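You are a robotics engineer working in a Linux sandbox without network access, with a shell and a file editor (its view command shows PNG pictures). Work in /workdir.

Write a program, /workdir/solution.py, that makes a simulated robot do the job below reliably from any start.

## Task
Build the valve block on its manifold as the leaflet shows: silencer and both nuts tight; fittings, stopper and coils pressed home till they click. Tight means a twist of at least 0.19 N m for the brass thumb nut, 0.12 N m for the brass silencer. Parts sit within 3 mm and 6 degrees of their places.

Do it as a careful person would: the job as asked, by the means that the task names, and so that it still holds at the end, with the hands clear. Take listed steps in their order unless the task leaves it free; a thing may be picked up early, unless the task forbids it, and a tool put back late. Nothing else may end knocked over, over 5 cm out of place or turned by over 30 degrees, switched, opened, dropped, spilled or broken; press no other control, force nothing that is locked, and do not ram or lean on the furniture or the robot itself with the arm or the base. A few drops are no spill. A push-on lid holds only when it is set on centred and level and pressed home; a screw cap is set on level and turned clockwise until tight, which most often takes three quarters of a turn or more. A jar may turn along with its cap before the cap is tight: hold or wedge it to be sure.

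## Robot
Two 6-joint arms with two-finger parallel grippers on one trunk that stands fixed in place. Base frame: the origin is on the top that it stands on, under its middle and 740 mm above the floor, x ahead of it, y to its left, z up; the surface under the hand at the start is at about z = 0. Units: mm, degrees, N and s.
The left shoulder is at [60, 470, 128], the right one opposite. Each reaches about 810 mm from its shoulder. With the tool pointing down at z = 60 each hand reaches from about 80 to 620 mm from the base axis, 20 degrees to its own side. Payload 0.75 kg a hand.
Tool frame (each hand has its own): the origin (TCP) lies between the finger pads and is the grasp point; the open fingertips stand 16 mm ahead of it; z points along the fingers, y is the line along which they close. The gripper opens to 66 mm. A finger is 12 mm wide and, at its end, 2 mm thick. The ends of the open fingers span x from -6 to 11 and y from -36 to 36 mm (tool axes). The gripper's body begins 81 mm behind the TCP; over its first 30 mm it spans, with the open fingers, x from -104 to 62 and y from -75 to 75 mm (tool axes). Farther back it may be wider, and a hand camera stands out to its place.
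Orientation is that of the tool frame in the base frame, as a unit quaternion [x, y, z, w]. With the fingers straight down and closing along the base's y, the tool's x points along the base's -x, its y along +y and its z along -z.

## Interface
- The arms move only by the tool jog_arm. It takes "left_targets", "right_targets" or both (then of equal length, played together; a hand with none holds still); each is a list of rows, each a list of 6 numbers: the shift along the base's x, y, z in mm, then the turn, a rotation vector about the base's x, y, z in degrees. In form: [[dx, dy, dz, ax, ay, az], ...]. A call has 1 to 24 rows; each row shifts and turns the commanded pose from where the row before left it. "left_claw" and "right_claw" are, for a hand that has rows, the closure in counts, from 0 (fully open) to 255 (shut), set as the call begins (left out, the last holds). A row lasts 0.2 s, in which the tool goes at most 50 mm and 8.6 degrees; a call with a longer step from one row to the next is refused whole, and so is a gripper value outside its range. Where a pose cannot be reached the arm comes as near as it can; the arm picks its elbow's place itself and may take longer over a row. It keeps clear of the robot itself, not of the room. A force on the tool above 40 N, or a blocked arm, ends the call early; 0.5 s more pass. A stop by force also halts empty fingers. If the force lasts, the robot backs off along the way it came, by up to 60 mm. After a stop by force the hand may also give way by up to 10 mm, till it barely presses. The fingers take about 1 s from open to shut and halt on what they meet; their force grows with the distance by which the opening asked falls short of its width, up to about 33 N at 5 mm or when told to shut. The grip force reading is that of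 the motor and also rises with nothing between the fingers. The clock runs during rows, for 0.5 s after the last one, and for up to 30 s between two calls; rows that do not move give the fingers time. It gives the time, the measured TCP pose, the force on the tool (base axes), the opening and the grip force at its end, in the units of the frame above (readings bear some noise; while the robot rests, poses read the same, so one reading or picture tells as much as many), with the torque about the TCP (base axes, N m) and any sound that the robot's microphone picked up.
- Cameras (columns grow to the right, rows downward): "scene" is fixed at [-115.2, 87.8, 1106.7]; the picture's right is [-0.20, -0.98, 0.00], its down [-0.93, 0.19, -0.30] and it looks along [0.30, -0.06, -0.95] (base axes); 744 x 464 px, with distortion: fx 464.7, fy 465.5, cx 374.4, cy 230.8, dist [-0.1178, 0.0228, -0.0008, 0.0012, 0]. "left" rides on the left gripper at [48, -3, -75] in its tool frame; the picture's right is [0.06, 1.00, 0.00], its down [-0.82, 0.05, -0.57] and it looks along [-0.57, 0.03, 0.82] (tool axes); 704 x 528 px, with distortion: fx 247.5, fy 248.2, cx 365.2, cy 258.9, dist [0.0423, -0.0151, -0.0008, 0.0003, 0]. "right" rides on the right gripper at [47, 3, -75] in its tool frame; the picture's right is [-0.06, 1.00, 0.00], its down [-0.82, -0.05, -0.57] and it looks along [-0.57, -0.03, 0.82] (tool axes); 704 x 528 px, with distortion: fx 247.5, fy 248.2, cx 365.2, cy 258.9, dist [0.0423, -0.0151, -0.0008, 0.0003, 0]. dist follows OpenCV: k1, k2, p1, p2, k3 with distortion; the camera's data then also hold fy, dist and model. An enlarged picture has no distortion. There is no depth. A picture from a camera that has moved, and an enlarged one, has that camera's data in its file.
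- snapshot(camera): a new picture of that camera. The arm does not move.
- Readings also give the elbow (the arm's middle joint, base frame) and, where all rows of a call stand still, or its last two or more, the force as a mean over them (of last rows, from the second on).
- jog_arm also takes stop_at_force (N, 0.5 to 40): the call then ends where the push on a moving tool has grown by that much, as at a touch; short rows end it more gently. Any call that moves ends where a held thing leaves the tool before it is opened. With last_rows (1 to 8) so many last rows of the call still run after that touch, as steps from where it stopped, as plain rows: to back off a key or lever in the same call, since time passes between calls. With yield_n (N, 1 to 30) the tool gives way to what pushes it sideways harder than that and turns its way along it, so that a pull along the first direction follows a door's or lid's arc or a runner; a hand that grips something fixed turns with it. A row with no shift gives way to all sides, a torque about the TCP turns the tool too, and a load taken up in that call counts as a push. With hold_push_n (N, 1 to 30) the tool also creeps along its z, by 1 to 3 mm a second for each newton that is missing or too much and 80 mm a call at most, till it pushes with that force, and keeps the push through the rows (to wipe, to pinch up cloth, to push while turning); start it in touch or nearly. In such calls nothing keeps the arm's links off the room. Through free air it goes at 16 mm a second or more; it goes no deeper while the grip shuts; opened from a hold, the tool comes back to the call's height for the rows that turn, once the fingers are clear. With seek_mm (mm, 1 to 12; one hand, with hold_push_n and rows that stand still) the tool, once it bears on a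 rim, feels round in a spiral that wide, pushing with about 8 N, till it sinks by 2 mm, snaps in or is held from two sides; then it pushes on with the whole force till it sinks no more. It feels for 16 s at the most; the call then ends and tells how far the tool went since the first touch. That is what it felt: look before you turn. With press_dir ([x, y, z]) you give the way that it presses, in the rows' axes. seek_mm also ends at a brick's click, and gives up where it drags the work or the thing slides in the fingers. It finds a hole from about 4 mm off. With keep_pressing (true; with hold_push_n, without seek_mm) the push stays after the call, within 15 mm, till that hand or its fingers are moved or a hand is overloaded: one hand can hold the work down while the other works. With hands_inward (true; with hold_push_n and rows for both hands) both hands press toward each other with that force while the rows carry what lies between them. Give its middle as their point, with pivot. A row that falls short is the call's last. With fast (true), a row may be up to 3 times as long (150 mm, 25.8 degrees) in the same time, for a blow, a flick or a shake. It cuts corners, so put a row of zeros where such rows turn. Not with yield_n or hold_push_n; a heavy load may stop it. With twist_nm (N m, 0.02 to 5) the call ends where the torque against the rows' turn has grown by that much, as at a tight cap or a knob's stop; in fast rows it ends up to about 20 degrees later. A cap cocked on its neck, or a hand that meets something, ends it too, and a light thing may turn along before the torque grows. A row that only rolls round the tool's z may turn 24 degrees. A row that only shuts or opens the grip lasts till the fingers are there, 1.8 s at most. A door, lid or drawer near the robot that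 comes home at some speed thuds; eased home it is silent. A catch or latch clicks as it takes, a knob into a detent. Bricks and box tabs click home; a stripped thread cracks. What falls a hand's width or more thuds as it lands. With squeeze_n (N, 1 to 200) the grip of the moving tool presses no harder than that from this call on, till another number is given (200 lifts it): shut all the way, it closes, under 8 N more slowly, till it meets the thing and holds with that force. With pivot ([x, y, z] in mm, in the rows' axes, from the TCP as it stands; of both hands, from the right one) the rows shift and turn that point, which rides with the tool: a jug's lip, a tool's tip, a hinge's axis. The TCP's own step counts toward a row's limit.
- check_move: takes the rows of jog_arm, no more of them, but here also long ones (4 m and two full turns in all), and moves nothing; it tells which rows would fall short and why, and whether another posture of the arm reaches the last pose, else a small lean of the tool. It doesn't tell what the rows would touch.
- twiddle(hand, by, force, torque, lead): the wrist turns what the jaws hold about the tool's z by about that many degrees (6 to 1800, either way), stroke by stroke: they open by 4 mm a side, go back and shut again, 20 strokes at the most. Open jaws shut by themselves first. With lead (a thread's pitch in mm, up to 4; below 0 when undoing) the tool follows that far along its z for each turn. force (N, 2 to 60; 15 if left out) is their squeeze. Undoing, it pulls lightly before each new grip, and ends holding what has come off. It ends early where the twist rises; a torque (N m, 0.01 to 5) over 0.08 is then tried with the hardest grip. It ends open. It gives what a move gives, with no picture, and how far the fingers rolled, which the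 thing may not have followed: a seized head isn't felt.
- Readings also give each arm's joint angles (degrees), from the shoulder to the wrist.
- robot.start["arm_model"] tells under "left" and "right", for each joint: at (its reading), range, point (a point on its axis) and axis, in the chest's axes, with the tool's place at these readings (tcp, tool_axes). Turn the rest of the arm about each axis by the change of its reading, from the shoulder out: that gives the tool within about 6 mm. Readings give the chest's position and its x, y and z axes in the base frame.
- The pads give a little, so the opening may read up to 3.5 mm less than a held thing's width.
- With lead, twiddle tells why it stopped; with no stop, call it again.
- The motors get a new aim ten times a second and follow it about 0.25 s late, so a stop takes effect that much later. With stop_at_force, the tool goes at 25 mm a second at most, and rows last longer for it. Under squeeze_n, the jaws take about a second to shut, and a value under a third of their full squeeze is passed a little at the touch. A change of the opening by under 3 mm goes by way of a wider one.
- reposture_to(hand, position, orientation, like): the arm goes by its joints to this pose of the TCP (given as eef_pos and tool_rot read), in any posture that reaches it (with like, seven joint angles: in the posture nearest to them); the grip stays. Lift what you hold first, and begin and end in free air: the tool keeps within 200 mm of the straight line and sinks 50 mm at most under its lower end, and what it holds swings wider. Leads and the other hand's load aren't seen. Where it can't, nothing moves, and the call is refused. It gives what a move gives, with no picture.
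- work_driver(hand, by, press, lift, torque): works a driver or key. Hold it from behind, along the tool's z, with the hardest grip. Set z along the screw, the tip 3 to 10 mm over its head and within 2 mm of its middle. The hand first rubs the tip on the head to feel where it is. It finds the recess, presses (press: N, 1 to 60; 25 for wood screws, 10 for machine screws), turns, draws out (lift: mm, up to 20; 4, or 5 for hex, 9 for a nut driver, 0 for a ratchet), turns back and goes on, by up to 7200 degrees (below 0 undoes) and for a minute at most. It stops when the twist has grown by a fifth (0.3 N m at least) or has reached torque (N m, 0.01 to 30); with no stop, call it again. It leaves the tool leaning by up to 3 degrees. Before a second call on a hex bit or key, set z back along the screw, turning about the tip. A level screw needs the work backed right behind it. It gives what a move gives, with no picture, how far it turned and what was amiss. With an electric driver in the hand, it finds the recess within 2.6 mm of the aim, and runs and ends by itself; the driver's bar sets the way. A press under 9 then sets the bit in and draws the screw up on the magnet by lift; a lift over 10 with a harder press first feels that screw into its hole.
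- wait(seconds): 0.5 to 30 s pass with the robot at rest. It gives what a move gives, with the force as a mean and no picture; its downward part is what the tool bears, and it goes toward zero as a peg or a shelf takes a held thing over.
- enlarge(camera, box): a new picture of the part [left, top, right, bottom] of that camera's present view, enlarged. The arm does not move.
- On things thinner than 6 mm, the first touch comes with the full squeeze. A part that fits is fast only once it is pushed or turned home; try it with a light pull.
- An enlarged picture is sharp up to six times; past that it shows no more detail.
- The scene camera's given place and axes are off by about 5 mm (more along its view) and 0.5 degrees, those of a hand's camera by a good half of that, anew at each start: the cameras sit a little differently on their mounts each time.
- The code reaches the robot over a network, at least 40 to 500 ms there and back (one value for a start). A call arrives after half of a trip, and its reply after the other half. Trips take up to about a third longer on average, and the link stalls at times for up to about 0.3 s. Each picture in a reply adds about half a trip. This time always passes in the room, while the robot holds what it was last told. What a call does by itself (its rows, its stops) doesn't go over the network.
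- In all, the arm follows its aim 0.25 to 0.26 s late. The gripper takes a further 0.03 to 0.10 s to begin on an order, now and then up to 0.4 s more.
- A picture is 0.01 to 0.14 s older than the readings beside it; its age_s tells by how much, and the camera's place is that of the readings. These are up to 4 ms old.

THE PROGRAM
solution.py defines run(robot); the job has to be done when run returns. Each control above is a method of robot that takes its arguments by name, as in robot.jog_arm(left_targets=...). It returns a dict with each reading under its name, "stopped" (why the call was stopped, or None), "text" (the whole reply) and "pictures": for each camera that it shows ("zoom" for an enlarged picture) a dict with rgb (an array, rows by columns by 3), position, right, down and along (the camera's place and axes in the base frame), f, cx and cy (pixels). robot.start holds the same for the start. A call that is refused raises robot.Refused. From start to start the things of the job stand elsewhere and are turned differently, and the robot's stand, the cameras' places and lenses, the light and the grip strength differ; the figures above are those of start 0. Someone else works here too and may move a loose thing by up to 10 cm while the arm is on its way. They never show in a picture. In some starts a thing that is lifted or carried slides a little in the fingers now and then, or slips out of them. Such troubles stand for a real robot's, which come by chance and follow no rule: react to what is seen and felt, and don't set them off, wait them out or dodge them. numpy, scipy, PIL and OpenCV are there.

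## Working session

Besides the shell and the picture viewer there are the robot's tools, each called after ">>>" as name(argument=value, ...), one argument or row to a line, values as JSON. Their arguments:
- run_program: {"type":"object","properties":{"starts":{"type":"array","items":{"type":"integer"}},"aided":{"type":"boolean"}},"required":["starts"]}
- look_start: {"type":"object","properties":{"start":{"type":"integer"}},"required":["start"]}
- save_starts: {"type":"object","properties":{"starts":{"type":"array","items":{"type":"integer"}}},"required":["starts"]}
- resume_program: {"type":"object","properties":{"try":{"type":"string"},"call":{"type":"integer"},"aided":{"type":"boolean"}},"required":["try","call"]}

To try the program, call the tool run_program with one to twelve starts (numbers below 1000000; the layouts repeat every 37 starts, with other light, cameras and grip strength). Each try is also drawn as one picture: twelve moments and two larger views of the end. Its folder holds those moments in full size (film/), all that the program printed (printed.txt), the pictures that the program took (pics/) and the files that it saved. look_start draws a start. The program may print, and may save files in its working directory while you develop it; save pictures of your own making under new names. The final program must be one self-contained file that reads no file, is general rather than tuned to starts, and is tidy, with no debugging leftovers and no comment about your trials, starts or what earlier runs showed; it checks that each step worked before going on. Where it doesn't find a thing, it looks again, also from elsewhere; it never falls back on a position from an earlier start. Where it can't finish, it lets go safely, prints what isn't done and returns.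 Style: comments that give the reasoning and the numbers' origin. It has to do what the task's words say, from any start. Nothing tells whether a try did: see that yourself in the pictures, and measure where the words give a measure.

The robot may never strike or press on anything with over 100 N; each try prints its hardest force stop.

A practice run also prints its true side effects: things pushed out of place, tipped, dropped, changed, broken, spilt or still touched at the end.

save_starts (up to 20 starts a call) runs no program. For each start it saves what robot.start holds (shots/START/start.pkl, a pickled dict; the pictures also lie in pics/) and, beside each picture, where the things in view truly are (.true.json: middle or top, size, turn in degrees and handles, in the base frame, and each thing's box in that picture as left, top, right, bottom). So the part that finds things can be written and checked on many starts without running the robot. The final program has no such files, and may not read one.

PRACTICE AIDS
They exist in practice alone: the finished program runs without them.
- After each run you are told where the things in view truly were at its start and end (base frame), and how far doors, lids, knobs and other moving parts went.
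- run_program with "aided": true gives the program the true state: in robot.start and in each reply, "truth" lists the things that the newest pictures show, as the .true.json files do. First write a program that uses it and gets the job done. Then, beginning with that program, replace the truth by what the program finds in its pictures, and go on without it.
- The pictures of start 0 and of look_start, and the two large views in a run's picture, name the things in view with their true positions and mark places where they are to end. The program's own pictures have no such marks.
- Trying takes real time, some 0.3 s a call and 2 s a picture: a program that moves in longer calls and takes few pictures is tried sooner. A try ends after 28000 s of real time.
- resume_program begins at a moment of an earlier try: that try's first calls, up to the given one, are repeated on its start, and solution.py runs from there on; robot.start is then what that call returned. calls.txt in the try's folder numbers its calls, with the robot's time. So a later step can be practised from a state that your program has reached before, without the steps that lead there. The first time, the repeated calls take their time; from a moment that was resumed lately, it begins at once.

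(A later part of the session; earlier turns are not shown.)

```bash
cd /workdir; cat src/f_find.py
```

```text
# ----------------------------------------------------------------------------------------------
# Finding the loose parts by their colours and shapes
# ----------------------------------------------------------------------------------------------

# Hue and its tolerance, in degrees, once the table's grey is divided out.
HUES = {"red": (0, 15), "orange": (25, 14), "bronze": (33, 15), "brass": (43, 16), "yellow": (52, 14),
        "green": (131, 40), "blue": (221, 28)}
WARM = ("orange", "bronze", "brass", "yellow")  # these overlap, so a blob of one may be any of them
# The flat tops of strap and rack are black, but with a sheen they are only a little darker than the table.
GREYS = ("black", "dark", "white")
FAMILIES = (WARM, ("red",), ("green",), ("blue",), ("black",), ("dark",), ("white",))
TABLE = Box((-75, 700), (-650, 610), (0, 30))  # the part of the table that the arms can reach


def ramp(x, zero, one):
    return np.clip((x - zero) / (one - zero), 0, 1)


def disc(diameter):
    return cv2.getStructuringElement(cv2.MORPH_ELLIPSE, (int(diameter) | 1,) * 2)


def stacked(view, shape, T):
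    """(colour, outline in pixels) of a shape's solids, the farthest first."""
    height, layers = carry(inv(T), view.T[:3, 3])[2], []
    for solid in sorted(shape.solids, key=lambda s: -abs(s.middle[2] - height)):
        outline = view.silhouette(solid, T)
        if outline is not None and solid.colour == "white":  # only its lit top is brighter than the table
            corners = carry(T, solid.corners)
            top = view.project(corners[np.argsort(corners[:, 2])[4:]]).astype(np.float32)
            layers += [(None, outline), ("white", cv2.convexHull(top)[:, 0])]
        elif outline is not None:
            layers.append((solid.colour, outline))
    return layers


def fill(canvas, polygon, value):
    cv2.fillPoly(canvas, [np.rint(polygon * 16).astype(np.int32)], value, cv2.LINE_8, 4)


class Blob:
    """A patch of one family of colours; cut tells that it may go on behind a finger or the picture's edge."""

    def __init__(self, family, outline, cut):
        self.family, self.cut = family, cut
        self.middle = (outline.min(0) + outline.max(0)) / 2
        self.size = np.linalg.norm(outline - self.middle, axis=1).max()


class Tints:
    """How much each pixel of a view looks like each of the parts' colours, from 0 to 1.

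    clear marks the pixels that may show the table or what is on it: not the fingers, the leaflet or
    the mast. robot marks those that may show the robot's other parts, which have no colour.
    """

    def __init__(self, view, screens, robot, things, grey=None):
        self.view = view
        self.clear = view.cover([(TABLE, np.eye(4))]) & ~view.cover(view.blockers, 1.0) & ~view.cover(screens, 1.0)
        self.robot = view.cover(robot, 3.0)
        self.scale = view.focal[0] / max(view.T[2, 3], 60)  # about so many pixels to the millimetre
        bare = self.clear & ~self.robot & ~view.cover(bodies_of(things), 4.0)
        shade = view.smooth / self.ground(bare, grey)
        hue, saturation, value = cv2.split(cv2.cvtColor(shade, cv2.COLOR_RGB2HSV))
        glare = ramp(view.smooth[..., 0], 232, 250)  # where red is clipped, warm colours pale and drift toward green
        vivid = ramp(saturation + 0.08 * glare, 0.18, 0.32) * ramp(value * saturation, 0.08, 0.16)
        self.plain = (ramp(saturation, 0.16, 0.1) * ramp(value, 0.6, 0.8) * ramp(value, 1.2, 1.08)).astype(np.float32)
        self.maps = {"black": ramp(value, 0.8, 0.55) * (1 - vivid), "dark": ramp(value, 0.94, 0.78) * (1 - vivid),
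                     "white": ramp(shade.min(-1), 1.05, 1.17)}
        self.maps = {colour: image * ~self.robot for colour, image in self.maps.items()}
        for colour, (middle, width) in HUES.items():
            off = wrap(hue - middle)
            off = np.where((off > 0) & (colour in WARM), off * (1 - 0.6 * glare), off)
            self.maps[colour] = vivid * np.exp(-np.square(np.square(off / width)))
        self.maps = {colour: (image * self.clear).astype(np.float32) for colour, image in self.maps.items()}

    def ground(self, bare, grey):
        """The table's colour under every pixel: a smooth mean of the pixels that are near it."""
        small = cv2.resize(self.view.smooth, None, fx=0.125, fy=0.125, interpolation=cv2.INTER_AREA) + 1
        bare = cv2.resize(bare.astype(np.float32), small.shape[1::-1], interpolation=cv2.INTER_AREA) > 0.9
        enough = bare.mean() > 0.05 or grey is None and bare.any()
        ground = self.grey = np.median(small[bare], 0) if enough else np.median(small, (0, 1)) if grey is None else grey
        blur = float(np.clip(6 * self.scale, 3, 20))
        for near in (0.25, 0.18, 0.13, 0.1):
            weight = (bare * np.exp(-(abs(np.log(small / ground)).max(-1) / near) ** 2)).astype(np.float32)[..., None]
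            ground = ((cv2.GaussianBlur(small * weight, (0, 0), blur) + 0.01 * self.grey)
                      / (cv2.GaussianBlur(weight, (0, 0), blur)[..., None] + 0.01))
        return cv2.resize(ground.astype(np.float32), tuple(self.view.size))

    def confirms(self, thing, others):
        """The share of a thing that should show, and of that the shares in its colour and in the table's."""
        layers = stacked(self.view, thing.shape, thing.T)
        if not layers or not any(self.view.inside(outline).any() for _, outline in layers):
            return 0.0, 0.0, 0.0
        canvas = np.zeros(self.clear.shape, np.uint8)
        for k, (_, outline) in enumerate(layers):
            fill(canvas, outline, k + 1)
        whole = cv2.contourArea(cv2.convexHull(np.vstack([outline for _, outline in layers]).astype(np.float32)))
        near = [other for other in others if norm(other.middle() - thing.middle()) < other.shape.radius + 70 and other is not thing]
        canvas[~self.clear | self.robot | self.view.cover(bodies_of([t for t in near if t.middle()[2] > thing.T[2, 3] - 3]))] = 0
        seen = [cv2.dilate(self.maps[colour], disc(4 * self.scale))[canvas == k + 1]
                for k, (colour, _) in enumerate(layers) if colour]
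        seen = np.concatenate(seen)
        if not len(seen):
            return 0.0, 0.0, 0.0
        return np.count_nonzero(canvas) / max(whole, 1), seen.mean(), self.plain[canvas > 0].mean()

    def foreign(self, shape, T, blockers):
        """The share of a shape's visible bulk that shows a colour which it does not have."""
        points = carry(T, shape.middle + 0.8 * (shape.skin - shape.middle))
        points = points[~self.view.hidden(points, self.view.blockers + blockers, 1.0)]
        others = [colour for family in FAMILIES[:4] if not set(family) & set(shape.colours) for colour in family]
        return self.view.lookup(np.max([self.maps[colour] for colour in others], 0), points).sum() / max(len(points), 1)

    def unexplained(self, things):
        """The maps without what the known things account for."""
        # Anything has shadows and highlights; but the manifold's top is lit, so a black part on it shows.
        parts = self.view.cover(bodies_of([thing for thing in things if thing.shape is not MANIFOLD]), 3.0)
        manifold = [thing for thing in things if thing.shape is MANIFOLD]
        free = ~parts & ~self.view.cover(bodies_of(manifold), 4.0)
        top = self.view.cover([(MANIFOLD_TOP, thing.T) for thing in manifold]) & ~parts
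        maps = {"white": self.maps["white"] * free, "black": self.maps["black"] * (free | top),
                "dark": self.maps["dark"] * free + self.maps["black"] * top}
        for family in FAMILIES[:4]:
            free = ~self.view.cover(bodies_of([thing for thing in things if set(thing.shape.colours) & set(family)]), 2.5)
            maps.update({colour: self.maps[colour] * free for colour in family})
        return maps

    def blobs(self, things):
        """The patches of colour that no known thing explains."""
        maps, found = self.unexplained(things), []
        rim = cv2.erode(self.clear.astype(np.uint8), disc(5), borderValue=0) == 0
        for family in FAMILIES:
            # Holes in the manifold and shadows' cores are black too, but narrower than any black part.
            least = {"black": 14, "dark": 12, "white": 10}.get(family[0], 5)
            mask = (np.max([maps[colour] for colour in family], 0) > 0.6).astype(np.uint8)
            mask = cv2.morphologyEx(mask, cv2.MORPH_OPEN, disc(least * self.scale * 0.9))
            for outline in cv2.findContours(mask, cv2.RETR_EXTERNAL, cv2.CHAIN_APPROX_NONE)[0]:
                if len(outline) > 8:
                    found.append(Blob(family, self.view.on_level(outline[::3, 0], 15.0), rim[outline[:, 0, 1], outline[:, 0, 0]].any()))
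        return found

    def match(self, maps, shape, T, reach):
        """Slide a shape by up to reach (mm) to where its colours fit best: (likeness, pose).

        Likeness is the share of its coloured faces that have their colour, less the share of a
        narrow band round it that has the colour too.
        """
        view, middle = self.view, carry(T, shape.middle)
        cell = max(0.7, shape.radius / 45)
        zoom, at = 1 / (cell * view.scale_at(middle)), view.project(middle)
        layers = [(colour, (outline - at) * zoom) for colour, outline in stacked(view, shape, T)]
        if not layers:
            return -1.0, T
        half = np.minimum(np.ceil(np.max([abs(outline).max(0) for _, outline in layers], 0) + 4 / cell + 2), 300).astype(int)
        canvas = np.zeros(2 * half[::-1] + 1, np.uint8)
        for colour, outline in layers:
            fill(canvas, outline + half, 2 + shape.colours.index(colour) if colour else 1)
        band = (cv2.dilate(canvas, disc(8 / cell)) > 0) & (cv2.dilate((canvas > 1).astype(np.uint8), disc(3)) == 0)
        masks = [canvas == 2 + k for k in range(len(shape.colours))]
        areas = np.array([mask.sum() for mask in masks]) + 1e-3
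        shares, slide = np.sqrt(areas) / np.sqrt(areas).sum(), int(reach / cell)
        warp, likeness = np.c_[np.eye(2) * zoom, half + slide - at * zoom], 0
        for colour, mask, area, share in zip(shape.colours, masks, areas, shares):
            window = cv2.warpAffine(maps[colour], warp, tuple(2 * (half + slide) + 1))
            spill = 0.5 if colour in ("black", "dark") else 1.0  # its own shadow lies round a black part
            pattern = share * (mask / area - spill * band / (band.sum() + 1))
            if area < 1:  # a colour that this pose hides must not be there
                pattern = (canvas > 0) * -cell ** 2 / 100
            likeness = likeness + cv2.matchTemplate(window, pattern.astype(np.float32), cv2.TM_CCORR)
        row, column = np.unravel_index(likeness.argmax(), likeness.shape)
        there = view.on_level(at + (vec(column, row) - slide) / zoom, middle[2])[0]
        return float(likeness.max()), shifted(T, there - middle)


def fit_loose(view, kind, T, blockers, play=2.5):
    """Fit a part that rests at about T. A round one that lies may have tipped on to its thin end."""
    lying = kind.round and abs(T[2, 2]) < 0.9
    length = play * max(1, kind.shape.radius / 40) if abs(T[2, 1]) < 0.5 else play  # a bar's ends are less sure
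    spin = 0.01 if kind.round and not lying else min(4.0, 120 * play / 2.5 / kind.shape.radius)
    along = rot(EZ * heading(T[:3, 2])) if lying else rot(EZ * (heading(T[:3, 1]) - 90))
    pivot = inv(T) @ pose(carry(T, kind.shape.middle), along)
    spread = (play, length, 1.5, 0.3, 4 if lying else 0.3, spin)
    fit = Fit(view, kind.shape, T, spread, blockers, pivot)
    if kind not in (BLOCK, COIL):
        return fit
    # Turned over, these have the same outline. The coil's red dot tells; of the block, the holes in its base or else its seam.
    over = pose(kind.shape.middle, rot(EX * 180)) @ pose(-kind.shape.middle)
    fits = [fit, Fit(view, kind.shape, fit.T @ over, spread, blockers, over @ pivot)]
    slants = [angle_between(view.T[:3, 3] - fit.T[:3, 3], -fit.T[:3, 2]) for fit in fits]
    if kind is COIL:
        red = view.smooth[..., 0] > 1.4 * view.smooth[..., 1:].max(-1) + 5
        dots = [view.lookup(red, carry(fit.T, COIL.shape.solids[1].surface(0.8))).mean() for fit in fits]
        return fits[np.argmax(dots if max(dots) > 0.1 else slants)]
    if min(slants) > 65:
        return max(fits, key=lambda fit: (fit.support - 0.4) * fit.count)
    showing = np.argmin(slants)
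    face, *holes = view.lookup(view.smooth.mean(-1), carry(fits[showing].T, np.outer((0, -20, 20), EX)))
    return fits[showing if max(holes) < 0.8 * face else 1 - showing]


class Study:
    """The search, in several views at once, for a part that may lie anyhow within REACH of a centre.

    Random poses are bred to fit its colour; the edges then decide between the best of them.
    """

    REACH = 100

    def __init__(self, kind, centre, all_tints, known):
        self.kind, self.bodies, self.random = kind, bodies_of(known), np.random.default_rng(0)
        self.views, self.maps, fresh = [tints.view for tints in all_tints], [], []
        for tints in all_tints:  # where the part could be hidden, the lack of its colour counts for less
            hidden = tints.view.cover([body for body in self.bodies if body[0] is not MANIFOLD.solids[0]]) | ~tints.clear
            self.maps.append(np.max([tints.maps[colour] for colour in kind.shape.colours] + [0.3 * hidden], 0))
            fresh.append(np.max([tints.unexplained(known)[colour] for colour in kind.shape.colours], 0))
        self.corner, self.heights = centre[:2] - 250, np.zeros((500, 500), np.float32)  # of the known things, by the millimetre
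        for corners in sorted((carry(T, solid.corners) for solid, T in self.bodies), key=lambda corners: corners[:, 2].max()):
            fill(self.heights, cv2.convexHull((corners[:, :2] - self.corner).astype(np.float32))[:, 0], corners[:, 2].max())
        self.heights = cv2.erode(self.heights, disc(3))
        bulk = Shape([solid for solid in kind.shape.solids if solid.colour], spacing=2.0)
        self.middle, self.half = bulk.middle, np.ptp(bulk.corners, axis=0) / 2
        self.levers = np.sqrt(self.half @ self.half - self.half ** 2)  # mm to the radian about each of its axes
        self.coloured = (self.random.choice(bulk.skin, 70) - bulk.middle) * (1 - 0.7 / self.half)
        self.whole = (self.random.choice(kind.shape.skin, 70) - bulk.middle) * np.resize((1, 0.6), (70, 1))
        # Spots that all views allow. The lines of sight to those whose colour nothing known explains should meet the part.
        spots = self.random.uniform((*(centre[:2] - self.REACH), 0), (*(centre[:2] + self.REACH), 100), (200000, 3))
        chance = self.colour_at(spots) ** 6 * (self.gaps(spots) > 0)
        news = [view.lookup(image, spots) for view, image in zip(self.views, fresh)]
        self.spots = self.draw(spots, chance * (0.1 + np.mean(news, 0)), 2048)
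        self.eyes = np.repeat([view.T[:3, 3] for view in self.views], 30, 0)
        self.sights = np.vstack([self.draw(spots, chance * new, 30) for new in news]) - self.eyes
< truncated lines 235-298 >
...range(a + 25, b - 20, self.CELL) for a, b in TABLE.ends[:2]], [15.0])
        self.spots = np.stack(grid, -1).reshape(-1, 3)
        self.doubt = np.ones(len(self.spots))  # how much each spot still wants looking at
        self.greys = {}
        self.fallen = {}  # the kinds of which one has fallen, and where it did
        self.puzzles = []  # (score, kinds, place) of the blobs that nothing was found to fit

    def loose(self, kind=None):
        return [t for t in self.cell.things if isinstance(t, Part) and not t.seat and kind in (None, t.kind)]

    def missing(self, kind):
        return self.stock[kind] - sum(isinstance(t, Part) and t.kind is kind for t in self.cell.things)

    def standing(self):
        """The manifold and the parts that are not in a hand."""
        held = [arm.held for arm in self.cell.arms]
        return [t for t in self.cell.things if t is self.cell.manifold or isinstance(t, Part) and t not in held]

    def tints(self, arm, view):
        view.blockers = view.blockers + arm.load(arm.true_pose())
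        fixed = [thing for thing in self.cell.things if not isinstance(thing, Part) and thing is not self.cell.manifold]
        robot = bodies_of([thing for thing in fixed if thing.shape in (ARM_BASE, MAST_FOOT)])
        screens = bodies_of([thing for thing in fixed if thing.shape not in (ARM_BASE, MAST_FOOT)])
        tints = Tints(view, screens, robot + arm.bodies()[:1] + self.cell.other(arm).bodies(), self.standing(), self.greys.get(arm))
        self.greys[arm] = tints.grey
        return tints

    def suspect(self, point, radius, weight):
        self.doubt += weight * (np.linalg.norm((self.spots - point)[:, :2], axis=1) < radius)

    def forget(self, part):
        """A part is not where it was. Whoever moved it, it will not have gone much over 10 cm."""
        self.cell.things.remove(part)
        self.suspect(part.middle(), 130, 2.0)

    def lose(self, part):
        self.fallen[part.kind] = part.middle()
        self.forget(part)

    def observe(self, arm):
        """Take a wide picture, drop the parts that it belies and add those that it newly shows."""
        view = self.cell.look(arm)
        tints = self.tints(arm, view)
        self.doubt[self.shown(view, self.cell.things)] *= 0.1
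        for part in [part for part in self.loose() if part is not arm.held]:
            shown, agreement, bare = tints.confirms(part, self.standing())
            if shown > 0.55 and agreement < 0.55 and bare > 0.3 and view.scale_at(part.middle()) > 0.45:
                self.forget(part)
        tried, blobs = [], tints.blobs(self.standing())
        while blobs and len(tried) < 24:
            tried.append(min(blobs, key=lambda blob: norm(blob.middle - view.T[:3, 3])))
            if self.examine(arm, tints, tried[-1]):
                blobs = tints.blobs(self.standing())
            blobs = [blob for blob in blobs if not any(blob.family == t.family and norm(blob.middle - t.middle) < 10 for t in tried)]
        return tints

    def examine(self, arm, tints, blob):
        """Enlarge a blob and add the part that it is; if that fails, it is worth another look."""
        # Parts of one colour may touch and make one blob; but any piece of a black bar would pass for a coil.
        least = 0.6 * blob.size if blob.family[0] in GREYS else 0.3 * min(blob.size, 40)
        most = 2 * blob.size if blob.cut else 4 * blob.size + 5 * (blob.family == ("red",))
        kinds = [kind for kind in self.stock if set(kind.shape.colours) & set(blob.family)
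                 and least < kind.shape.radius < most and (self.missing(kind) > 0 or self.loose(kind) and kind not in (STRAP, RACK))]
        eye, part = tints.view.T[:3, 3], None
        if kinds and norm((eye - blob.middle)[:2]) < 1.4 * eye[2]:
            if tints.view.scale_at(blob.middle) < 1.5:
                radius = max(55, 1.3 * blob.size, 2.3 * max(kind.shape.radius for kind in kinds) - blob.size)
                tints = self.tints(arm, self.cell.look(arm, around(blob.middle, radius)))
            part, hope = self.identify(tints, kinds, blob)
            if not part:
                self.suspect(blob.middle, min(blob.size, 90) + 20, hope ** 4)
                self.puzzles.append((hope, kinds, blob.middle))
        if part:
            self.cell.things.append(part)
        return part

    def supports(self, kind, rest, middle):
        """Heights on which a part near middle may rest: the table, the manifold, the rack or its holes."""
        heights = [0.0]
        for thing in [self.cell.manifold] + self.loose(RACK):
            top, here = thing.shape.solids[0], carry(inv(thing.T), middle)
            if kind is not RACK and (abs(here - top.middle) < top.high - top.middle + 12)[:2].all():
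                heights.append(thing.T[2, 3] + top.high[2])
                if kind in (SILENCER, FITTING, STOPPER) and rest is kind.rests[0]:
                    heights.append(heights[-1] - kind.shape.solids[0].z[1])
        return heights

    def oddness(self, kind, T):
        """How much more proof a pose needs: parts stand upright on the table, unless they are slim or have fallen."""
        likely = kind in self.fallen or kind in (SILENCER, FITTING, STOPPER) and tilt_of(T) < 135
        return (0.0 if tilt_of(T) < 20 else 0.04 if likely else 0.14) + 0.03 * (kind.shape.bottom(T) > 4)

    def solids_near(self, point, above):
        """The solids near a point that reach over a height, and so may hide what lies there."""
        near = bodies_of([thing for thing in self.standing() if norm(thing.middle() - point) < thing.shape.radius + 80])
        return [(solid, T) for solid, T in near if carry(T, solid.corners)[:, 2].max() > above]

    def identify(self, tints, kinds, blob):
        """The part of these kinds, however it lies, that explains a blob best, or None; and its score."""
        view, known, middle, size = tints.view, self.standing(), blob.middle, blob.size
        maps, pixel, trials = tints.unexplained(known), view.project(middle), []
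        for kind in kinds:
            reach = min(max(size, kind.shape.radius - 0.6 * size) + 6, kind.shape.radius + size)
            step = 15 if kind.shape.radius < 50 else 4
            for rest in kind.rests:
                upright = abs(rest[2, 2]) > 0.9
                yaws = [0] if kind.round and upright else range(0, 180 if upright and 180 in kind.turns else 360, step)
                for height in self.supports(kind, rest, middle):
                    spot = view.on_level(pixel, height + carry(rest, kind.shape.middle)[2])[0]
                    found = [tints.match(maps, kind.shape, pose((*spot[:2], height), rot(EZ * yaw)) @ rest, reach) for yaw in yaws]
                    found.sort(key=lambda match: -match[0])
                    turned = [match for match in found if angle_between(match[1][:3, 0] + match[1][:3, 2], found[0][1][:3, 0] + found[0][1][:3, 2]) > 70]
                    trials += [(likeness - self.oddness(kind, T), kind, T) for likeness, T in found[:1] + turned[:1]]
        trials.sort(key=lambda trial: -trial[0])
        best = (0.0, None)
        for likeness, kind, T in trials[:6]:
            if likeness < max(0.4, trials[0][0] - 0.25):
                break
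            fit = fit_loose(view, kind, T, self.solids_near(middle, kind.shape.bottom(T) + 17))
            likeness, odd = tints.match(maps, kind.shape, fit.T, 0)[0], self.oddness(kind, fit.T)
            whole = view.lookup(tints.clear, carry(fit.T, kind.shape.skin)).mean()
            if kind in (STRAP, RACK):  # a dark edge of the furniture looks like a bar too, but has no ends
                beyond = carry(fit.T, kind.shape.middle + np.outer((-1, 1), EY) * (kind.shape.radius + 9))
                whole *= (view.lookup(tints.clear, beyond) & (view.lookup(maps["black"], beyond) < 0.7)).all()
            score = likeness + fit.support - odd
            self.cell.note("  try", kind.name, likeness, fit.support, whole, blob.cut, fit.T)
            if score > best[0]:
                sure = likeness > 0.5 + 2 * odd and fit.support > 0.45 + odd and whole > 0.9 and not (blob.cut and odd and whole < 0.99)
                best = (score, Part(kind, fit.T) if sure else None)
        self.cell.note("blob", blob.family[0], blob.middle.round(), blob.size, best[1] and best[1].name)
        return best[1], best[0]

    def pinpoint(self, arm, part):
        """From close by, measure where a loose part is. If it does not fit its place, find it anew."""
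        self.observe(arm)
        if part not in self.cell.things:
            raise Changed("the %s is gone from its place" % part.name)
        view = self.cell.look(arm, around(part.middle(), part.shape.radius + 22))
        self.cell.things.remove(part)
        fit = fit_loose(view, part.kind, part.T, self.solids_near(part.middle(), part.shape.bottom(part.T) + 17))
        part.T, tints = fit.T, self.tints(arm, view)
        likeness = tints.match(tints.unexplained(self.standing()), part.shape, fit.T, 0)[0]
        self.cell.note("pinpoint", part.name, fit.support, likeness, fit.T, fit.change if fit.count else None)
        if fit.support < 0.5 or (fit.support < 0.75 or likeness < 0.6) and not part.askew():
            found, score = self.identify(tints, [part.kind], Blob(part.shape.colours, around(part.middle(), 10), False))
            if found and score > likeness + fit.support + 0.05:
                part.T = found.T
            elif likeness + fit.support < 1.0:
                self.suspect(part.middle(), 130, 2.0)
                raise Changed("no %s is to be made out at its place" % part.name)
        self.cell.things.append(part)

    def shown(self, view, things):
        """Which spots a view shows well, with room for a whole part round each."""
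        eye = view.T[:3, 3]
        away = np.linalg.norm((self.spots - eye)[:, :2], axis=1)
        shown = (away < 1.1 * eye[2]) & (carry(inv(view.T), self.spots)[:, 2] > 60)
        tall = bodies_of([thing for thing in things if not isinstance(thing, Part) and thing.shape is not MANIFOLD])
        for offset in ((25, 0, 0), (-25, 0, 0), (0, 25, 0), (0, -25, 0)):
            points = self.spots[shown] + offset
            shown[shown] = view.inside(view.project(points)) & ~view.hidden(points, view.blockers, 1.0)
        shown[shown] = ~view.hidden(self.spots[shown] + EZ * 15, tall, 0.0)
        return shown

    def search(self, kinds, tries=24):
        """Look from one place after another until all the parts of these kinds are known."""
        cell, options = self.cell, []
        if all(self.missing(kind) <= 0 for kind in kinds):
            return True
        for arm in cell.arms:
            for x, y, roll in itertools.product(range(20, 621, 100), range(-60, 561, 120), (-60, 0, 60)):
                goal = cell.viewpoint(arm, vec(x, y * arm.side, 0), 330, roll, -5)
                if goal is not None:
                    options.append([arm, goal, self.shown(cell.lens(arm, goal, OPEN), cell.things), 1.0])
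        for _ in range(tries):
            def worth(option):  # doubt cleared, for the time that it takes (about 25 joint degrees a second)
                arm, goal, shown, fresh = option
                return fresh * self.doubt[shown].sum() / (5 + abs(goal - arm.q).max() / 25 + 5 * cell.in_the_way(arm))

            option = max(options, key=worth)
            option[3] *= 0.05
            option[0].set_claw(OPEN)
            cell.travel(*option[:2])
            self.observe(option[0])
            if all(self.missing(kind) <= 0 for kind in kinds):
                return True
        return False

    def study(self, kind, point, guess=None):
        """Look at a place from four sides, and add the part of this kind that lies there. A guess at its pose stands unless it is beaten."""
        cell, M, centre, seen = self.cell, self.cell.manifold.T, vec(*point[:2], 30), []
        arm = min(cell.arms, key=lambda arm: norm(arm.chain.shoulder - centre))
        arm.set_claw(OPEN)
        for lean, side in ((-10, 0), (10, 30), (35, 0), (10, -30)):
            goal = cell.viewpoint(arm, centre, 250, -heading(centre - arm.chain.shoulder), lean, side)
            if goal is not None:
                cell.travel(arm, goal)
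                view = cell.look(arm, around(centre, Study.REACH + kind.shape.radius / 4))
                # The manifold, where it shows, brings the views into line with each other.
                parts = bodies_of([thing for thing in self.standing() if thing is not cell.manifold])
                fit = Fit(view, MANIFOLD_MARKS, M, (1.5, 1.5, 1.5, 0.3, 0.3, 0.3), parts, inv(M) @ pose(centre))
                if fit.support > 0.5 and fit.count > 60:
                    view.T = M @ inv(fit.T) @ view.T
                seen.append(self.tints(arm, view))
        if len(seen) > 1:
            study = Study(kind, centre, seen, self.standing())
            score, fit = study.best()
            bar = 0.9 if guess is None else study.judge(guess, 0.7)[0] + 0.08
            self.cell.note("study", kind.name, len(seen), score, bar, fit.support, fit.count, fit.T)
            guess = fit.T if score > bar else guess
        if guess is not None:
            cell.things.append(Part(kind, guess, studied=True))

    def hunt(self, kind):
        """Search the table for a missing part, and between times study the likeliest places: where it fell, a puzzling blob, the work."""
        studied, self.puzzles = [], []
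        for tries, puzzles in ((4, 0), (8, 9), (12, 9), (0, 0), (0, 0)):
            if self.search([kind], tries):
                return
            places = [self.fallen[kind]] if kind in self.fallen else []
            places += [place for score, kinds, place in sorted(self.puzzles, key=lambda p: -p[0]) if score > 0.8 and kind in kinds][:puzzles]
            places += [carry(self.cell.manifold.T, (-15, y, 0)) for y in (65, -65)]
            for place in [place for place in places if all(norm((place - other)[:2]) > 60 for other in studied)][:1]:
                self.study(kind, place)
                studied.append(place)

    def find(self, kind):
        """The loose parts of a kind. One that has fallen is sought out first, for it may lie on the work."""
        known = self.loose(kind)
        if known and kind not in self.fallen:
            self.search([kind], 6)
        else:
            self.hunt(kind)
        for part in self.loose(kind) if kind in self.fallen else []:  # one that touches something may lean on it
            others = cKDTree(np.vstack(self.cell.room(part).clouds))
            if part not in known and not part.studied and others.query(carry(part.T, part.shape.skin))[0].min() < 5:
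                self.cell.things.remove(part)
                self.study(kind, part.middle(), part.T)
        if not self.loose(kind):
            raise Missing("no %s was found" % kind.name)
        return self.loose(kind)
```

```bash
cd /workdir; sed -n 232,300p src/f_find.py
```

```text
        self.spots = self.draw(spots, chance * (0.1 + np.mean(news, 0)), 2048)
        self.eyes = np.repeat([view.T[:3, 3] for view in self.views], 30, 0)
        self.sights = np.vstack([self.draw(spots, chance * new, 30) for new in news]) - self.eyes

    def draw(self, spots, chance, count):
        return self.random.choice(spots, count, p=(chance + 1e-9) / (chance + 1e-9).sum())

    def colour_at(self, points):
        return np.mean([view.lookup(image, points) for view, image in zip(self.views, self.maps)], 0)

    def gaps(self, points):
        cells = np.clip(points[..., :2] - self.corner, 0, 499).astype(int)
        return points[..., 2] - self.heights[cells[..., 1], cells[..., 0]]

    def scores(self, middles, turns):
        """A part should have its colour all over and explain what is new; and it must neither sink into anything nor float."""
        coloured, whole = (middles[:, None] + points @ turns.transpose(0, 2, 1) for points in (self.coloured, self.whole))
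        eyes, sights = (self.eyes - middles[:, None]) @ turns, self.sights @ turns + 1e-9
        enter, leave = ((side * np.sign(sights) * self.half - eyes) / sights for side in (-1, 1))
        explained, gaps = (enter.max(-1) < leave.min(-1)).mean(1), self.gaps(whole)
        return (0.7 * self.colour_at(coloured) - 2 * (gaps < -3)).mean(1) + 0.3 * explained - 0.3 * ramp(gaps.min(1), 3, 15)

    def breed(self):
        """Poses that fit the colours, the best first. In each round the better half go on, with twice the children each."""
        middles, count = self.spots, len(self.spots)
        turns = Rotation.random(count, self.random).as_matrix()
        for step in np.geomspace(6, 0.8, 12):
            steps = self.random.normal(size=(len(middles), count // len(middles), 6)) * step
            steps[:, 0] = 0
            spins = Rotation.from_rotvec((steps[..., 3:] / self.levers).reshape(-1, 3)).as_matrix().reshape(len(middles), -1, 3, 3)
            middles, turns = middles[:, None] + steps[..., :3], turns[:, None] @ spins
            scores = self.scores(middles.reshape(-1, 3), turns.reshape(-1, 3, 3)).reshape(len(middles), -1)
            rows = np.argsort(-scores.max(1))[:max(64, len(middles) // 2)]
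            middles, turns = middles[rows, scores.argmax(1)[rows]], turns[rows, scores.argmax(1)[rows]]
        return [pose(middle - turn @ self.middle, turn) for middle, turn in zip(middles, turns)]

    def guesses(self):
        """The best poses that differ. Colour hardly tells which way round a part lies, so each is also turned over."""
        shape, found = self.kind.shape, []
        flips = [pose(self.middle, rot(axis * 180)) @ pose(-self.middle) for axis in (np.zeros(3), EX, EY, EZ)]
        for T in [T @ flip for T in self.breed() for flip in flips]:
            skin = cKDTree(carry(T, shape.skin))
            if len(found) < 20 and all(skin.query(carry(other, shape.corners))[0].max() > 4 for other in found):
                found.append(T)
        return found

    def judge(self, T, spread):
        """(score, fit) for a guess that may be off by so many millimetres."""
        shape, angles = self.kind.shape, np.minimum(spread / self.levers / RAD, 15) * (1, 1, not self.kind.round)
        near = [(solid, at) for solid, at in self.bodies if solid.distance(carry(inv(at) @ T, shape.middle)) < shape.radius + 50]
        fit = Fit(self.views[0], shape, T, (spread, spread, spread, *angles), near, grow=-0.5, further=self.views[1:])
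        return fit.support * min(fit.count / 100, 1) + self.scores(carry(fit.T, self.middle)[None], fit.T[None, :3, :3])[0], fit

    def best(self):
        """(score, fit) of the likeliest pose."""
        firsts = sorted((self.judge(T, 2.5) for T in self.guesses()), key=lambda result: -result[0])
        return max(firsts[:1] + [self.judge(fit.T, 1.2) for _, fit in firsts[:4]], key=lambda result: result[0])


class Finder:
    """Keeps the cell's list of loose parts true to what the hands' cameras show."""

    CELL = 20.0

    def __init__(self, cell, stock):
        self.cell, self.stock = cell, stock  # stock: how many there are of each kind
        grid = np.meshgrid(*[np.arange(a + 25, b - 20, self.CELL) for a, b in TABLE.ends[:2]], [15.0])
        self.spots = np.stack(grid, -1).reshape(-1, 3)
        self.doubt = np.ones(len(self.spots))  # how much each spot still wants looking at
```

```bash
cd /workdir; cat src/g_plan.py
```

```text
# ----------------------------------------------------------------------------------------------
# Choosing a hand and a grasp. Costs are in points; ten of them are about 25 degrees of lean.
# ----------------------------------------------------------------------------------------------

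HOVER = 45.0  # the hand stops and looks this far over a grasp: the tallest part then passes under it
ROUNDABOUT = 200.0  # the cost of a move after which the seat is still more than one move away


class Grasp:
    """The tool's pose G in a part's frame, and the part's width between the fingers."""

    def __init__(self, G, width, cost=0.0):
        self.G, self.width, self.cost = G, width, cost
        self.lean = angle_between(G[:3, 2], -EZ)


@functools.cache
def grasps_of(kind):
    """The grasps of a kind. Those that lean past 55 degrees serve only for a part that has tumbled."""
    found, leans = [], sorted({*range(-55, 60, 5), *range(-170, 181, 10)})
    for closing, width, spots, lowest in kind.grips:
        for spot, lean, flip in itertools.product(spots, leans, (0,) if len(kind.turns) > 1 else (0, 180)):
            R = rot(EZ * closing) @ rot(EY * lean) @ rot(EZ * flip) @ DOWN
            # The tips go up to 7 mm past the spot; their corners, 6 mm aside, stay above lowest.
            room = (spot[2] - lowest - 6 * abs(np.sin(lean * RAD))) / max(np.cos(lean * RAD), 0.3)
            deepest = float(np.clip(room, 1.0, 7.0)) if abs(lean) < 58 else 6.0
            for past in sorted({deepest, min(deepest, 3.0)}):
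                cost = 0.12 * norm(spot[:2]) + 0.6 * (deepest - past) + 3 * (width > 50)
                found.append(Grasp(pose(spot - R[:, 2] * (TIP - past), R), width, cost))
    return found


@functools.cache
def spare_grasps(kind):
    """For a part that has fallen awkwardly: all grasps along its own axes, with the tips 4 mm past a spot in a grid."""
    shape, found = kind.shape, []
    half = np.minimum(np.ptp(shape.corners, axis=0) / 2 - 3, 27)
    for frame in (np.eye(3), rot(EZ * 90), rot(EX * 90)):  # its y is the closing axis
        closing, lines = frame[:, 1], [np.linspace(-size, size, 1 + 2 * round(size / 9)) if size > 5 else [0] for size in abs(frame.T @ half)]
        spots = shape.middle + np.array(list(itertools.product(lines[0], [0], lines[2]))) @ frame.T
        enter, leave = np.stack([solid.crossing(spots - 150 * closing, spots + 150 * closing) for solid in shape.solids], -1) * 300 - 150
        for spot, low, high in zip(spots, np.where(enter < leave, enter, 999).min(1), np.where(enter < leave, leave, -999).max(1)):
            for lean, flip in itertools.product(range(0, 360, 10), (0, 180)) if 6 < high - low < OPEN - 6 else ():
                R = frame @ rot(EY * lean) @ rot(EZ * flip)
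                G = pose(spot + closing * (low + high) / 2 - R[:, 2] * (TIP - 4), R)
                skin = carry(inv(G), shape.skin)
                depth = TIP - skin[abs(skin[:, 0]) < 7, 2].min()
                # The pads must meet the part where it is widest, and near their tips.
                if depth < 22 and all(solid.distance(carry(inv(T), shape.skin)).min() > 0 for solid, T in fingers_at(G, high - low + 0.8)):
                    found.append(Grasp(G, high - low, 0.3 * norm(spot - shape.middle) + 20 * (high - low < 9)))
    return found


def stances(kind, T):
    """The poses that are the same as T, for a part that looks alike when turned."""
    return T @ kind.spins


class Hold:
    """One way for an arm to have a grasp on a part at the pose T. At the given opening, the hand clears all else by gap."""

    def __init__(self, arm, grasp, T, opening, cost=0.0, gap=7.0):
        self.arm, self.grasp, self.T, self.opening, self.cost, self.gap = arm, grasp, T, opening, cost, gap
        self.tool = T @ grasp.G


class Holds:
    """All ways to have a part at a pose, by arm and grasp. The hand must also reach a place higher by rise.

    bound is what each costs at least, from the joints alone. The room round the hand takes longer
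    to work out, so that is left until best is asked.
    """

    def __init__(self, planner, kind, T, room, rise=HOVER, slacks=(8, 5, 3), least=1.5, grasps=None, arms=None):
        self.cell, self.room, self.rise, self.slacks, self.least, self.known = planner.cell, room, rise, slacks, least, {}
        self.grasps, self.arms = grasps or grasps_of(kind), arms or planner.cell.arms
        self.poses = stances(kind, T)
        tools = self.poses[None] @ np.array([grasp.G for grasp in self.grasps])[:, None]
        lean = np.arccos(np.clip(-tools[..., 2, 2], -1, 1)) / RAD
        slant, widths = abs(tools[..., 2, 1]), vec(*[grasp.width for grasp in self.grasps])[:, None]
        tips = tools[..., 2, 3] + TIP * tools[..., 2, 2] - 6 * abs(tools[..., 2, 0]) - slant * widths / 2
        fit = (lean < 58) & ((tips > kind.shape.bottom(T) + 0.4) | (len(self.grasps) == 1))  # a grasp that is had is possible
        # The fingers close about level, or as nearly so as a tilted part allows; and the hand stays off the table.
        fit &= slant < np.clip(np.where(fit, slant, 1).min(1, keepdims=True) + 0.05, 0.13, 0.67)
        fit[fit] = (tools[fit, 2, :3] @ HAND_CORNERS.T).min(1) + tools[fit, 2, 3] > 1.5
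        tools, lean, slant = tools[fit], lean[fit], slant[fit]
        self.costs = np.full((len(self.arms), *fit.shape), np.inf)
        for costs, arm in zip(self.costs, self.arms):
            low = arm.joints_for(tools)
            margin = np.minimum(arm.margin(low), arm.margin(arm.joints_for(pose(EZ * rise) @ tools)))
            # With the camera on the high side it looks straight down and hardly sees what is below a part.
            cost = lean * np.where(tools[:, 2, 0] > 0, 0.3, 0.15) + (lean / 25) ** 2 + 30 * slant ** 2
            cost += 25 / np.maximum(margin, 1) + abs(low[:, 5]) / 90
            for failed in planner.failed[arm]:
                cost += 10 * (np.linalg.norm((tools - failed) * (2, 2, 2, 0.03), axis=(1, 2)) < 1.4)  # 25 degrees or 45 mm
            costs[fit] = np.where(margin > 3, cost, np.inf)
        self.costs += vec(*[grasp.cost / 2 for grasp in self.grasps])[:, None]
        self.bound = self.costs.min(-1)

    def best(self, index):
        """The cheapest hold for a flat index into bound, or None."""
        if index not in self.known:
            row, column = divmod(index, len(self.grasps))
            arm, grasp, costs = self.arms[row], self.grasps[column], self.costs[row, column]
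            best, limit = None, np.inf
            for stance in np.argsort(costs):
                if costs[stance] >= limit:
                    break
                tool = self.poses[stance] @ grasp.G
                tight, opening, gap = self.tightness(tool, grasp.width)
                cost = costs[stance] + tight
                if cost < limit:
                    cost += self.crowding(arm, tool)
                if cost < limit:
                    best, limit = Hold(arm, grasp, self.poses[stance], opening, cost, gap), cost
            self.known[index], self.bound[row, column] = best, limit
        return self.known[index]

    def tightness(self, tool, width):
        """The cost of a lack of room, the opening that makes the best of it, and the gap then. slacks are the choices for each finger."""
        best = (np.inf, None, None)
        for k, slack in enumerate(self.slacks):
            opening = min(width + 2 * slack, OPEN)
            gap = self.room.clearance(tool, opening, cap=7.0, floor=-20.0)
            if gap > self.least:
                best = min(best, ((7 - gap) ** 2 / 2.5 + 1.5 * k, opening, gap))
            if not -5 < gap < 5.1:  # a smaller opening cannot do better
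                break
        return best

    def crowding(self, arm, tool):
        """The cost of being near the robot's body, where the controller has the last word.

        The aim runs up to 4 mm ahead of the hand, and the part may turn out to lie a little nearer.
        """
        cell, toward = self.cell, self.cell.toward_body(arm, tool)
        if not toward.any():
            return 0.0
        cost = np.inf
        for spare, price in ((2, 15.0), (7, 0.0)):
            low, high = (arm.joints_for(shifted(tool, (toward - 0.6 * EZ) * spare + EZ * rise)) for rise in (0, self.rise))
            if np.isnan([low, high]).any():
                break
            first, last = (cell.backed(arm, q, 80) for q in (arm.q, high))
            if not arm.allows([cell.raised(arm, first, 80, 100), cell.raised(arm, last, 80, 100), last, high, low], 3):
                break
            cost = price
        return cost


def best_pair(first, second, limit=np.inf):
    """The arm and grasp that suit two places best: (cost, hold, hold), or (inf, None, None)."""
    bound, best = (first.bound + second.bound).ravel(), (np.inf, None, None)
    for index in np.argsort(bound):
        if bound[index] >= min(limit, best[0]):
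            break
        there = second.best(index)
        here = there and first.best(index)
        if here and here.cost + there.cost < min(limit, best[0]):
            best = (here.cost + there.cost, here, there)
    return best


class Move:
    """Take a part by one hold and let it go by another: in its seat, or else on the table."""

    def __init__(self, cost, part=None, take=None, leave=None, home=False):
        self.cost, self.part, self.take, self.leave, self.home = cost, part, take, leave, home


class Planner:
    def __init__(self, cell):
        self.cell = cell
        self.failed = {arm: [] for arm in cell.arms}  # tool poses that came to nothing: others are tried first

    def at_rest(self, part, **choice):
        return Holds(self, part.kind, part.T, self.cell.room(part, part.T), **choice)

    def at_seat(self, seat, part, **choice):
        """Holds at a seat. A leaning hand feels its way in less well, so lean costs more here."""
        S = self.cell.manifold.T @ seat.T
        holds = Holds(self, seat.kind, S, self.cell.room(part, S), seat.entry + 25, (3,), **choice)
        holds.costs += vec(*[0.4 * grasp.lean + (grasp.lean / 10) ** 2 for grasp in holds.grasps])[:, None]
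        holds.bound = holds.costs.min(-1)
        return holds

    def spots(self, part, room, rests):
        """(cost, pose) of free places for a part on the table, in the middle where both arms reach."""
        kind, points, found = part.kind, np.vstack(room.clouds), []
        things = cKDTree(points[points[:, 2] < 150, :2])
        outline = kind.shape.skin[::max(1, len(kind.shape.skin) // 80)]
        for rest in rests:
            upright = abs(rest[2, 2]) > 0.9
            yaws = [0] if kind.round and upright else range(0, 180 if upright else 360, 30)
            for x, y, yaw in itertools.product(range(110, 481, 30), range(-240, 241, 30), yaws):
                T = pose((x, y, 0), rot(EZ * yaw)) @ rest
                gap = things.query(carry(T, outline)[:, :2])[0].min()
                if gap > 18 and np.hypot(x, y) > 175 and np.hypot(x - 60, abs(y) - 470) > 250:
                    found.append((max(0, 45 - gap) ** 2 / 100 + norm(T[:3, 3] - self.cell.manifold.middle()) / 100, T))
        return [found[k] for k in np.random.default_rng(0).permutation(len(found))[:900]]

    def plan(self, parts, seat):
        """The best next move toward filling a seat with one of these parts."""
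        ways, best = [], Move(np.inf)
        for part in parts:
            ways.append((part, self.at_rest(part), self.at_seat(seat, part)))
            cost, take, leave = best_pair(*ways[-1][1:], best.cost)
            best = Move(cost, part, take, leave, True) if take else best
        # Setting a part down to take it anew costs time, and a slim one may topple.
        detour = 22 if seat.kind in (SILENCER, FITTING, STOPPER) else 16
        for part, start, end in sorted(ways, key=lambda way: way[1].bound.min()):
            if start.bound.min() + end.bound.min() + detour + 4 < best.cost:
                best = self.by_table(part, start, end, detour, best)
        for part, _, end in ways:
            if best.cost > ROUNDABOUT:
                best = self.by_table(part, self.at_rest(part, grasps=spare_grasps(part.kind)), end, detour + 20, best)
        best = best if best.part else self.make_way(parts)
        for part, _, end in ways:  # as a last resort the fingers may brush past what a part lies against
            if not best.part:
                best = self.by_table(part, self.at_rest(part, grasps=spare_grasps(part.kind), slacks=(3, 1.8), least=0.0), end, 0, best)
        if not best.part:
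            raise Trouble("no hand can get at the %s" % seat.kind.name)
        return best

    def by_table(self, part, start, end, detour, best):
        """The best move to a spot from which the seat is easier, if it beats the move best.

        Where no spot leads to the seat, as for a part on its head, any will do that stands it more
        upright, or at least gives a hand room to lean the way that would right it.
        """
        kind, room, options = part.kind, self.cell.room(part), []
        leans = vec(*[grasp.lean for grasp in end.grasps])
        for cost, T in self.spots(part, room, kind.rests + kind.tipped if tilt_of(part.T) > 30 else kind.rests[:1]):
            onward = Holds(self, kind, T, room)
            there = onward if start.grasps is end.grasps else Holds(self, kind, T, room, grasps=start.grasps)
            righting = onward.bound[:, leans < tilt_of(T) - 35].min(initial=60) if tilt_of(T) > 60 else 0
            options.append((detour + cost, there, onward, ROUNDABOUT + tilt_of(T) + righting))

        def bound(option):
            cost, there, onward, roundabout = option
            return cost + (start.bound + there.bound).min() + min((onward.bound + end.bound).min(), roundabout)

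        for count in range(len(options)):
            if count % 10 == 0:  # the bounds rise as holds turn out to be blocked
                options.sort(key=bound, reverse=True)
                if bound(options[-1]) >= best.cost or count > 150 and best.part:
                    break
            cost, there, onward, roundabout = options.pop()
            first, take, leave = best_pair(start, there, best.cost - cost)
            if take:
                cost += first + min(best_pair(onward, end, best.cost - cost - first)[0], roundabout)
                best = Move(cost, part, take, leave) if cost < best.cost else best
        return best

    def make_way(self, parts):
        """No hand gets at any of these parts: a move that takes a neighbour away."""
        def distance(point):
            return min(norm(point - part.middle()) for part in parts)

        def frees(gone):
            rest = [thing for thing in self.cell.things if thing not in gone + parts]
            ways = [Holds(self, part.kind, part.T, Room(rest, part.shape.bottom(part.T) + 2)) for part in parts]
            return any(best_pair(holds, holds, 150)[1] for holds in ways)

        others = [thing for thing in self.cell.things if isinstance(thing, Part) and thing.kind.grips and not thing.seat
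                  and thing not in parts and distance(thing.middle()) < thing.shape.radius + 110]
        if others and frees(others):
            for other in sorted(others, key=lambda thing: distance(thing.middle()) - thing.shape.radius - 200 * frees([thing])):
                room, start = self.cell.room(other), self.at_rest(other)
                for _, T in sorted(self.spots(other, room, other.kind.rests[:2]), key=lambda spot: spot[0] + tilt_of(spot[1])):
                    if distance(T[:3, 3]) > other.shape.radius + 120:
                        cost, take, leave = best_pair(start, Holds(self, other.kind, T, room), 60)
                        if take:
                            return Move(cost, other, take, leave)
        return Move(np.inf)

    def as_held(self, arm):
        """Narrows a choice of holds to the grasp that an arm has."""
        return {"arms": [arm], "grasps": [Grasp(inv(arm.hold), arm.width)]}

    def spot_for(self, arm, near):
        """A hold by which to set down what an arm has, however it has it, not far from a point."""
        part, room, options = arm.held, self.cell.room(arm.held), []
        for cost, T in self.spots(part, room, part.kind.rests + part.kind.tipped):
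            holds = Holds(self, part.kind, T, room, **self.as_held(arm))
            options.append((cost + holds.bound.min() + tilt_of(T) / 3 + norm(T[:3, 3] - near) / 30, holds))
        for _, holds in sorted(options, key=lambda option: option[0]):
            if holds.best(0):
                return holds.best(0)
        raise Trouble("there is no place to set down the %s" % part.name)
```

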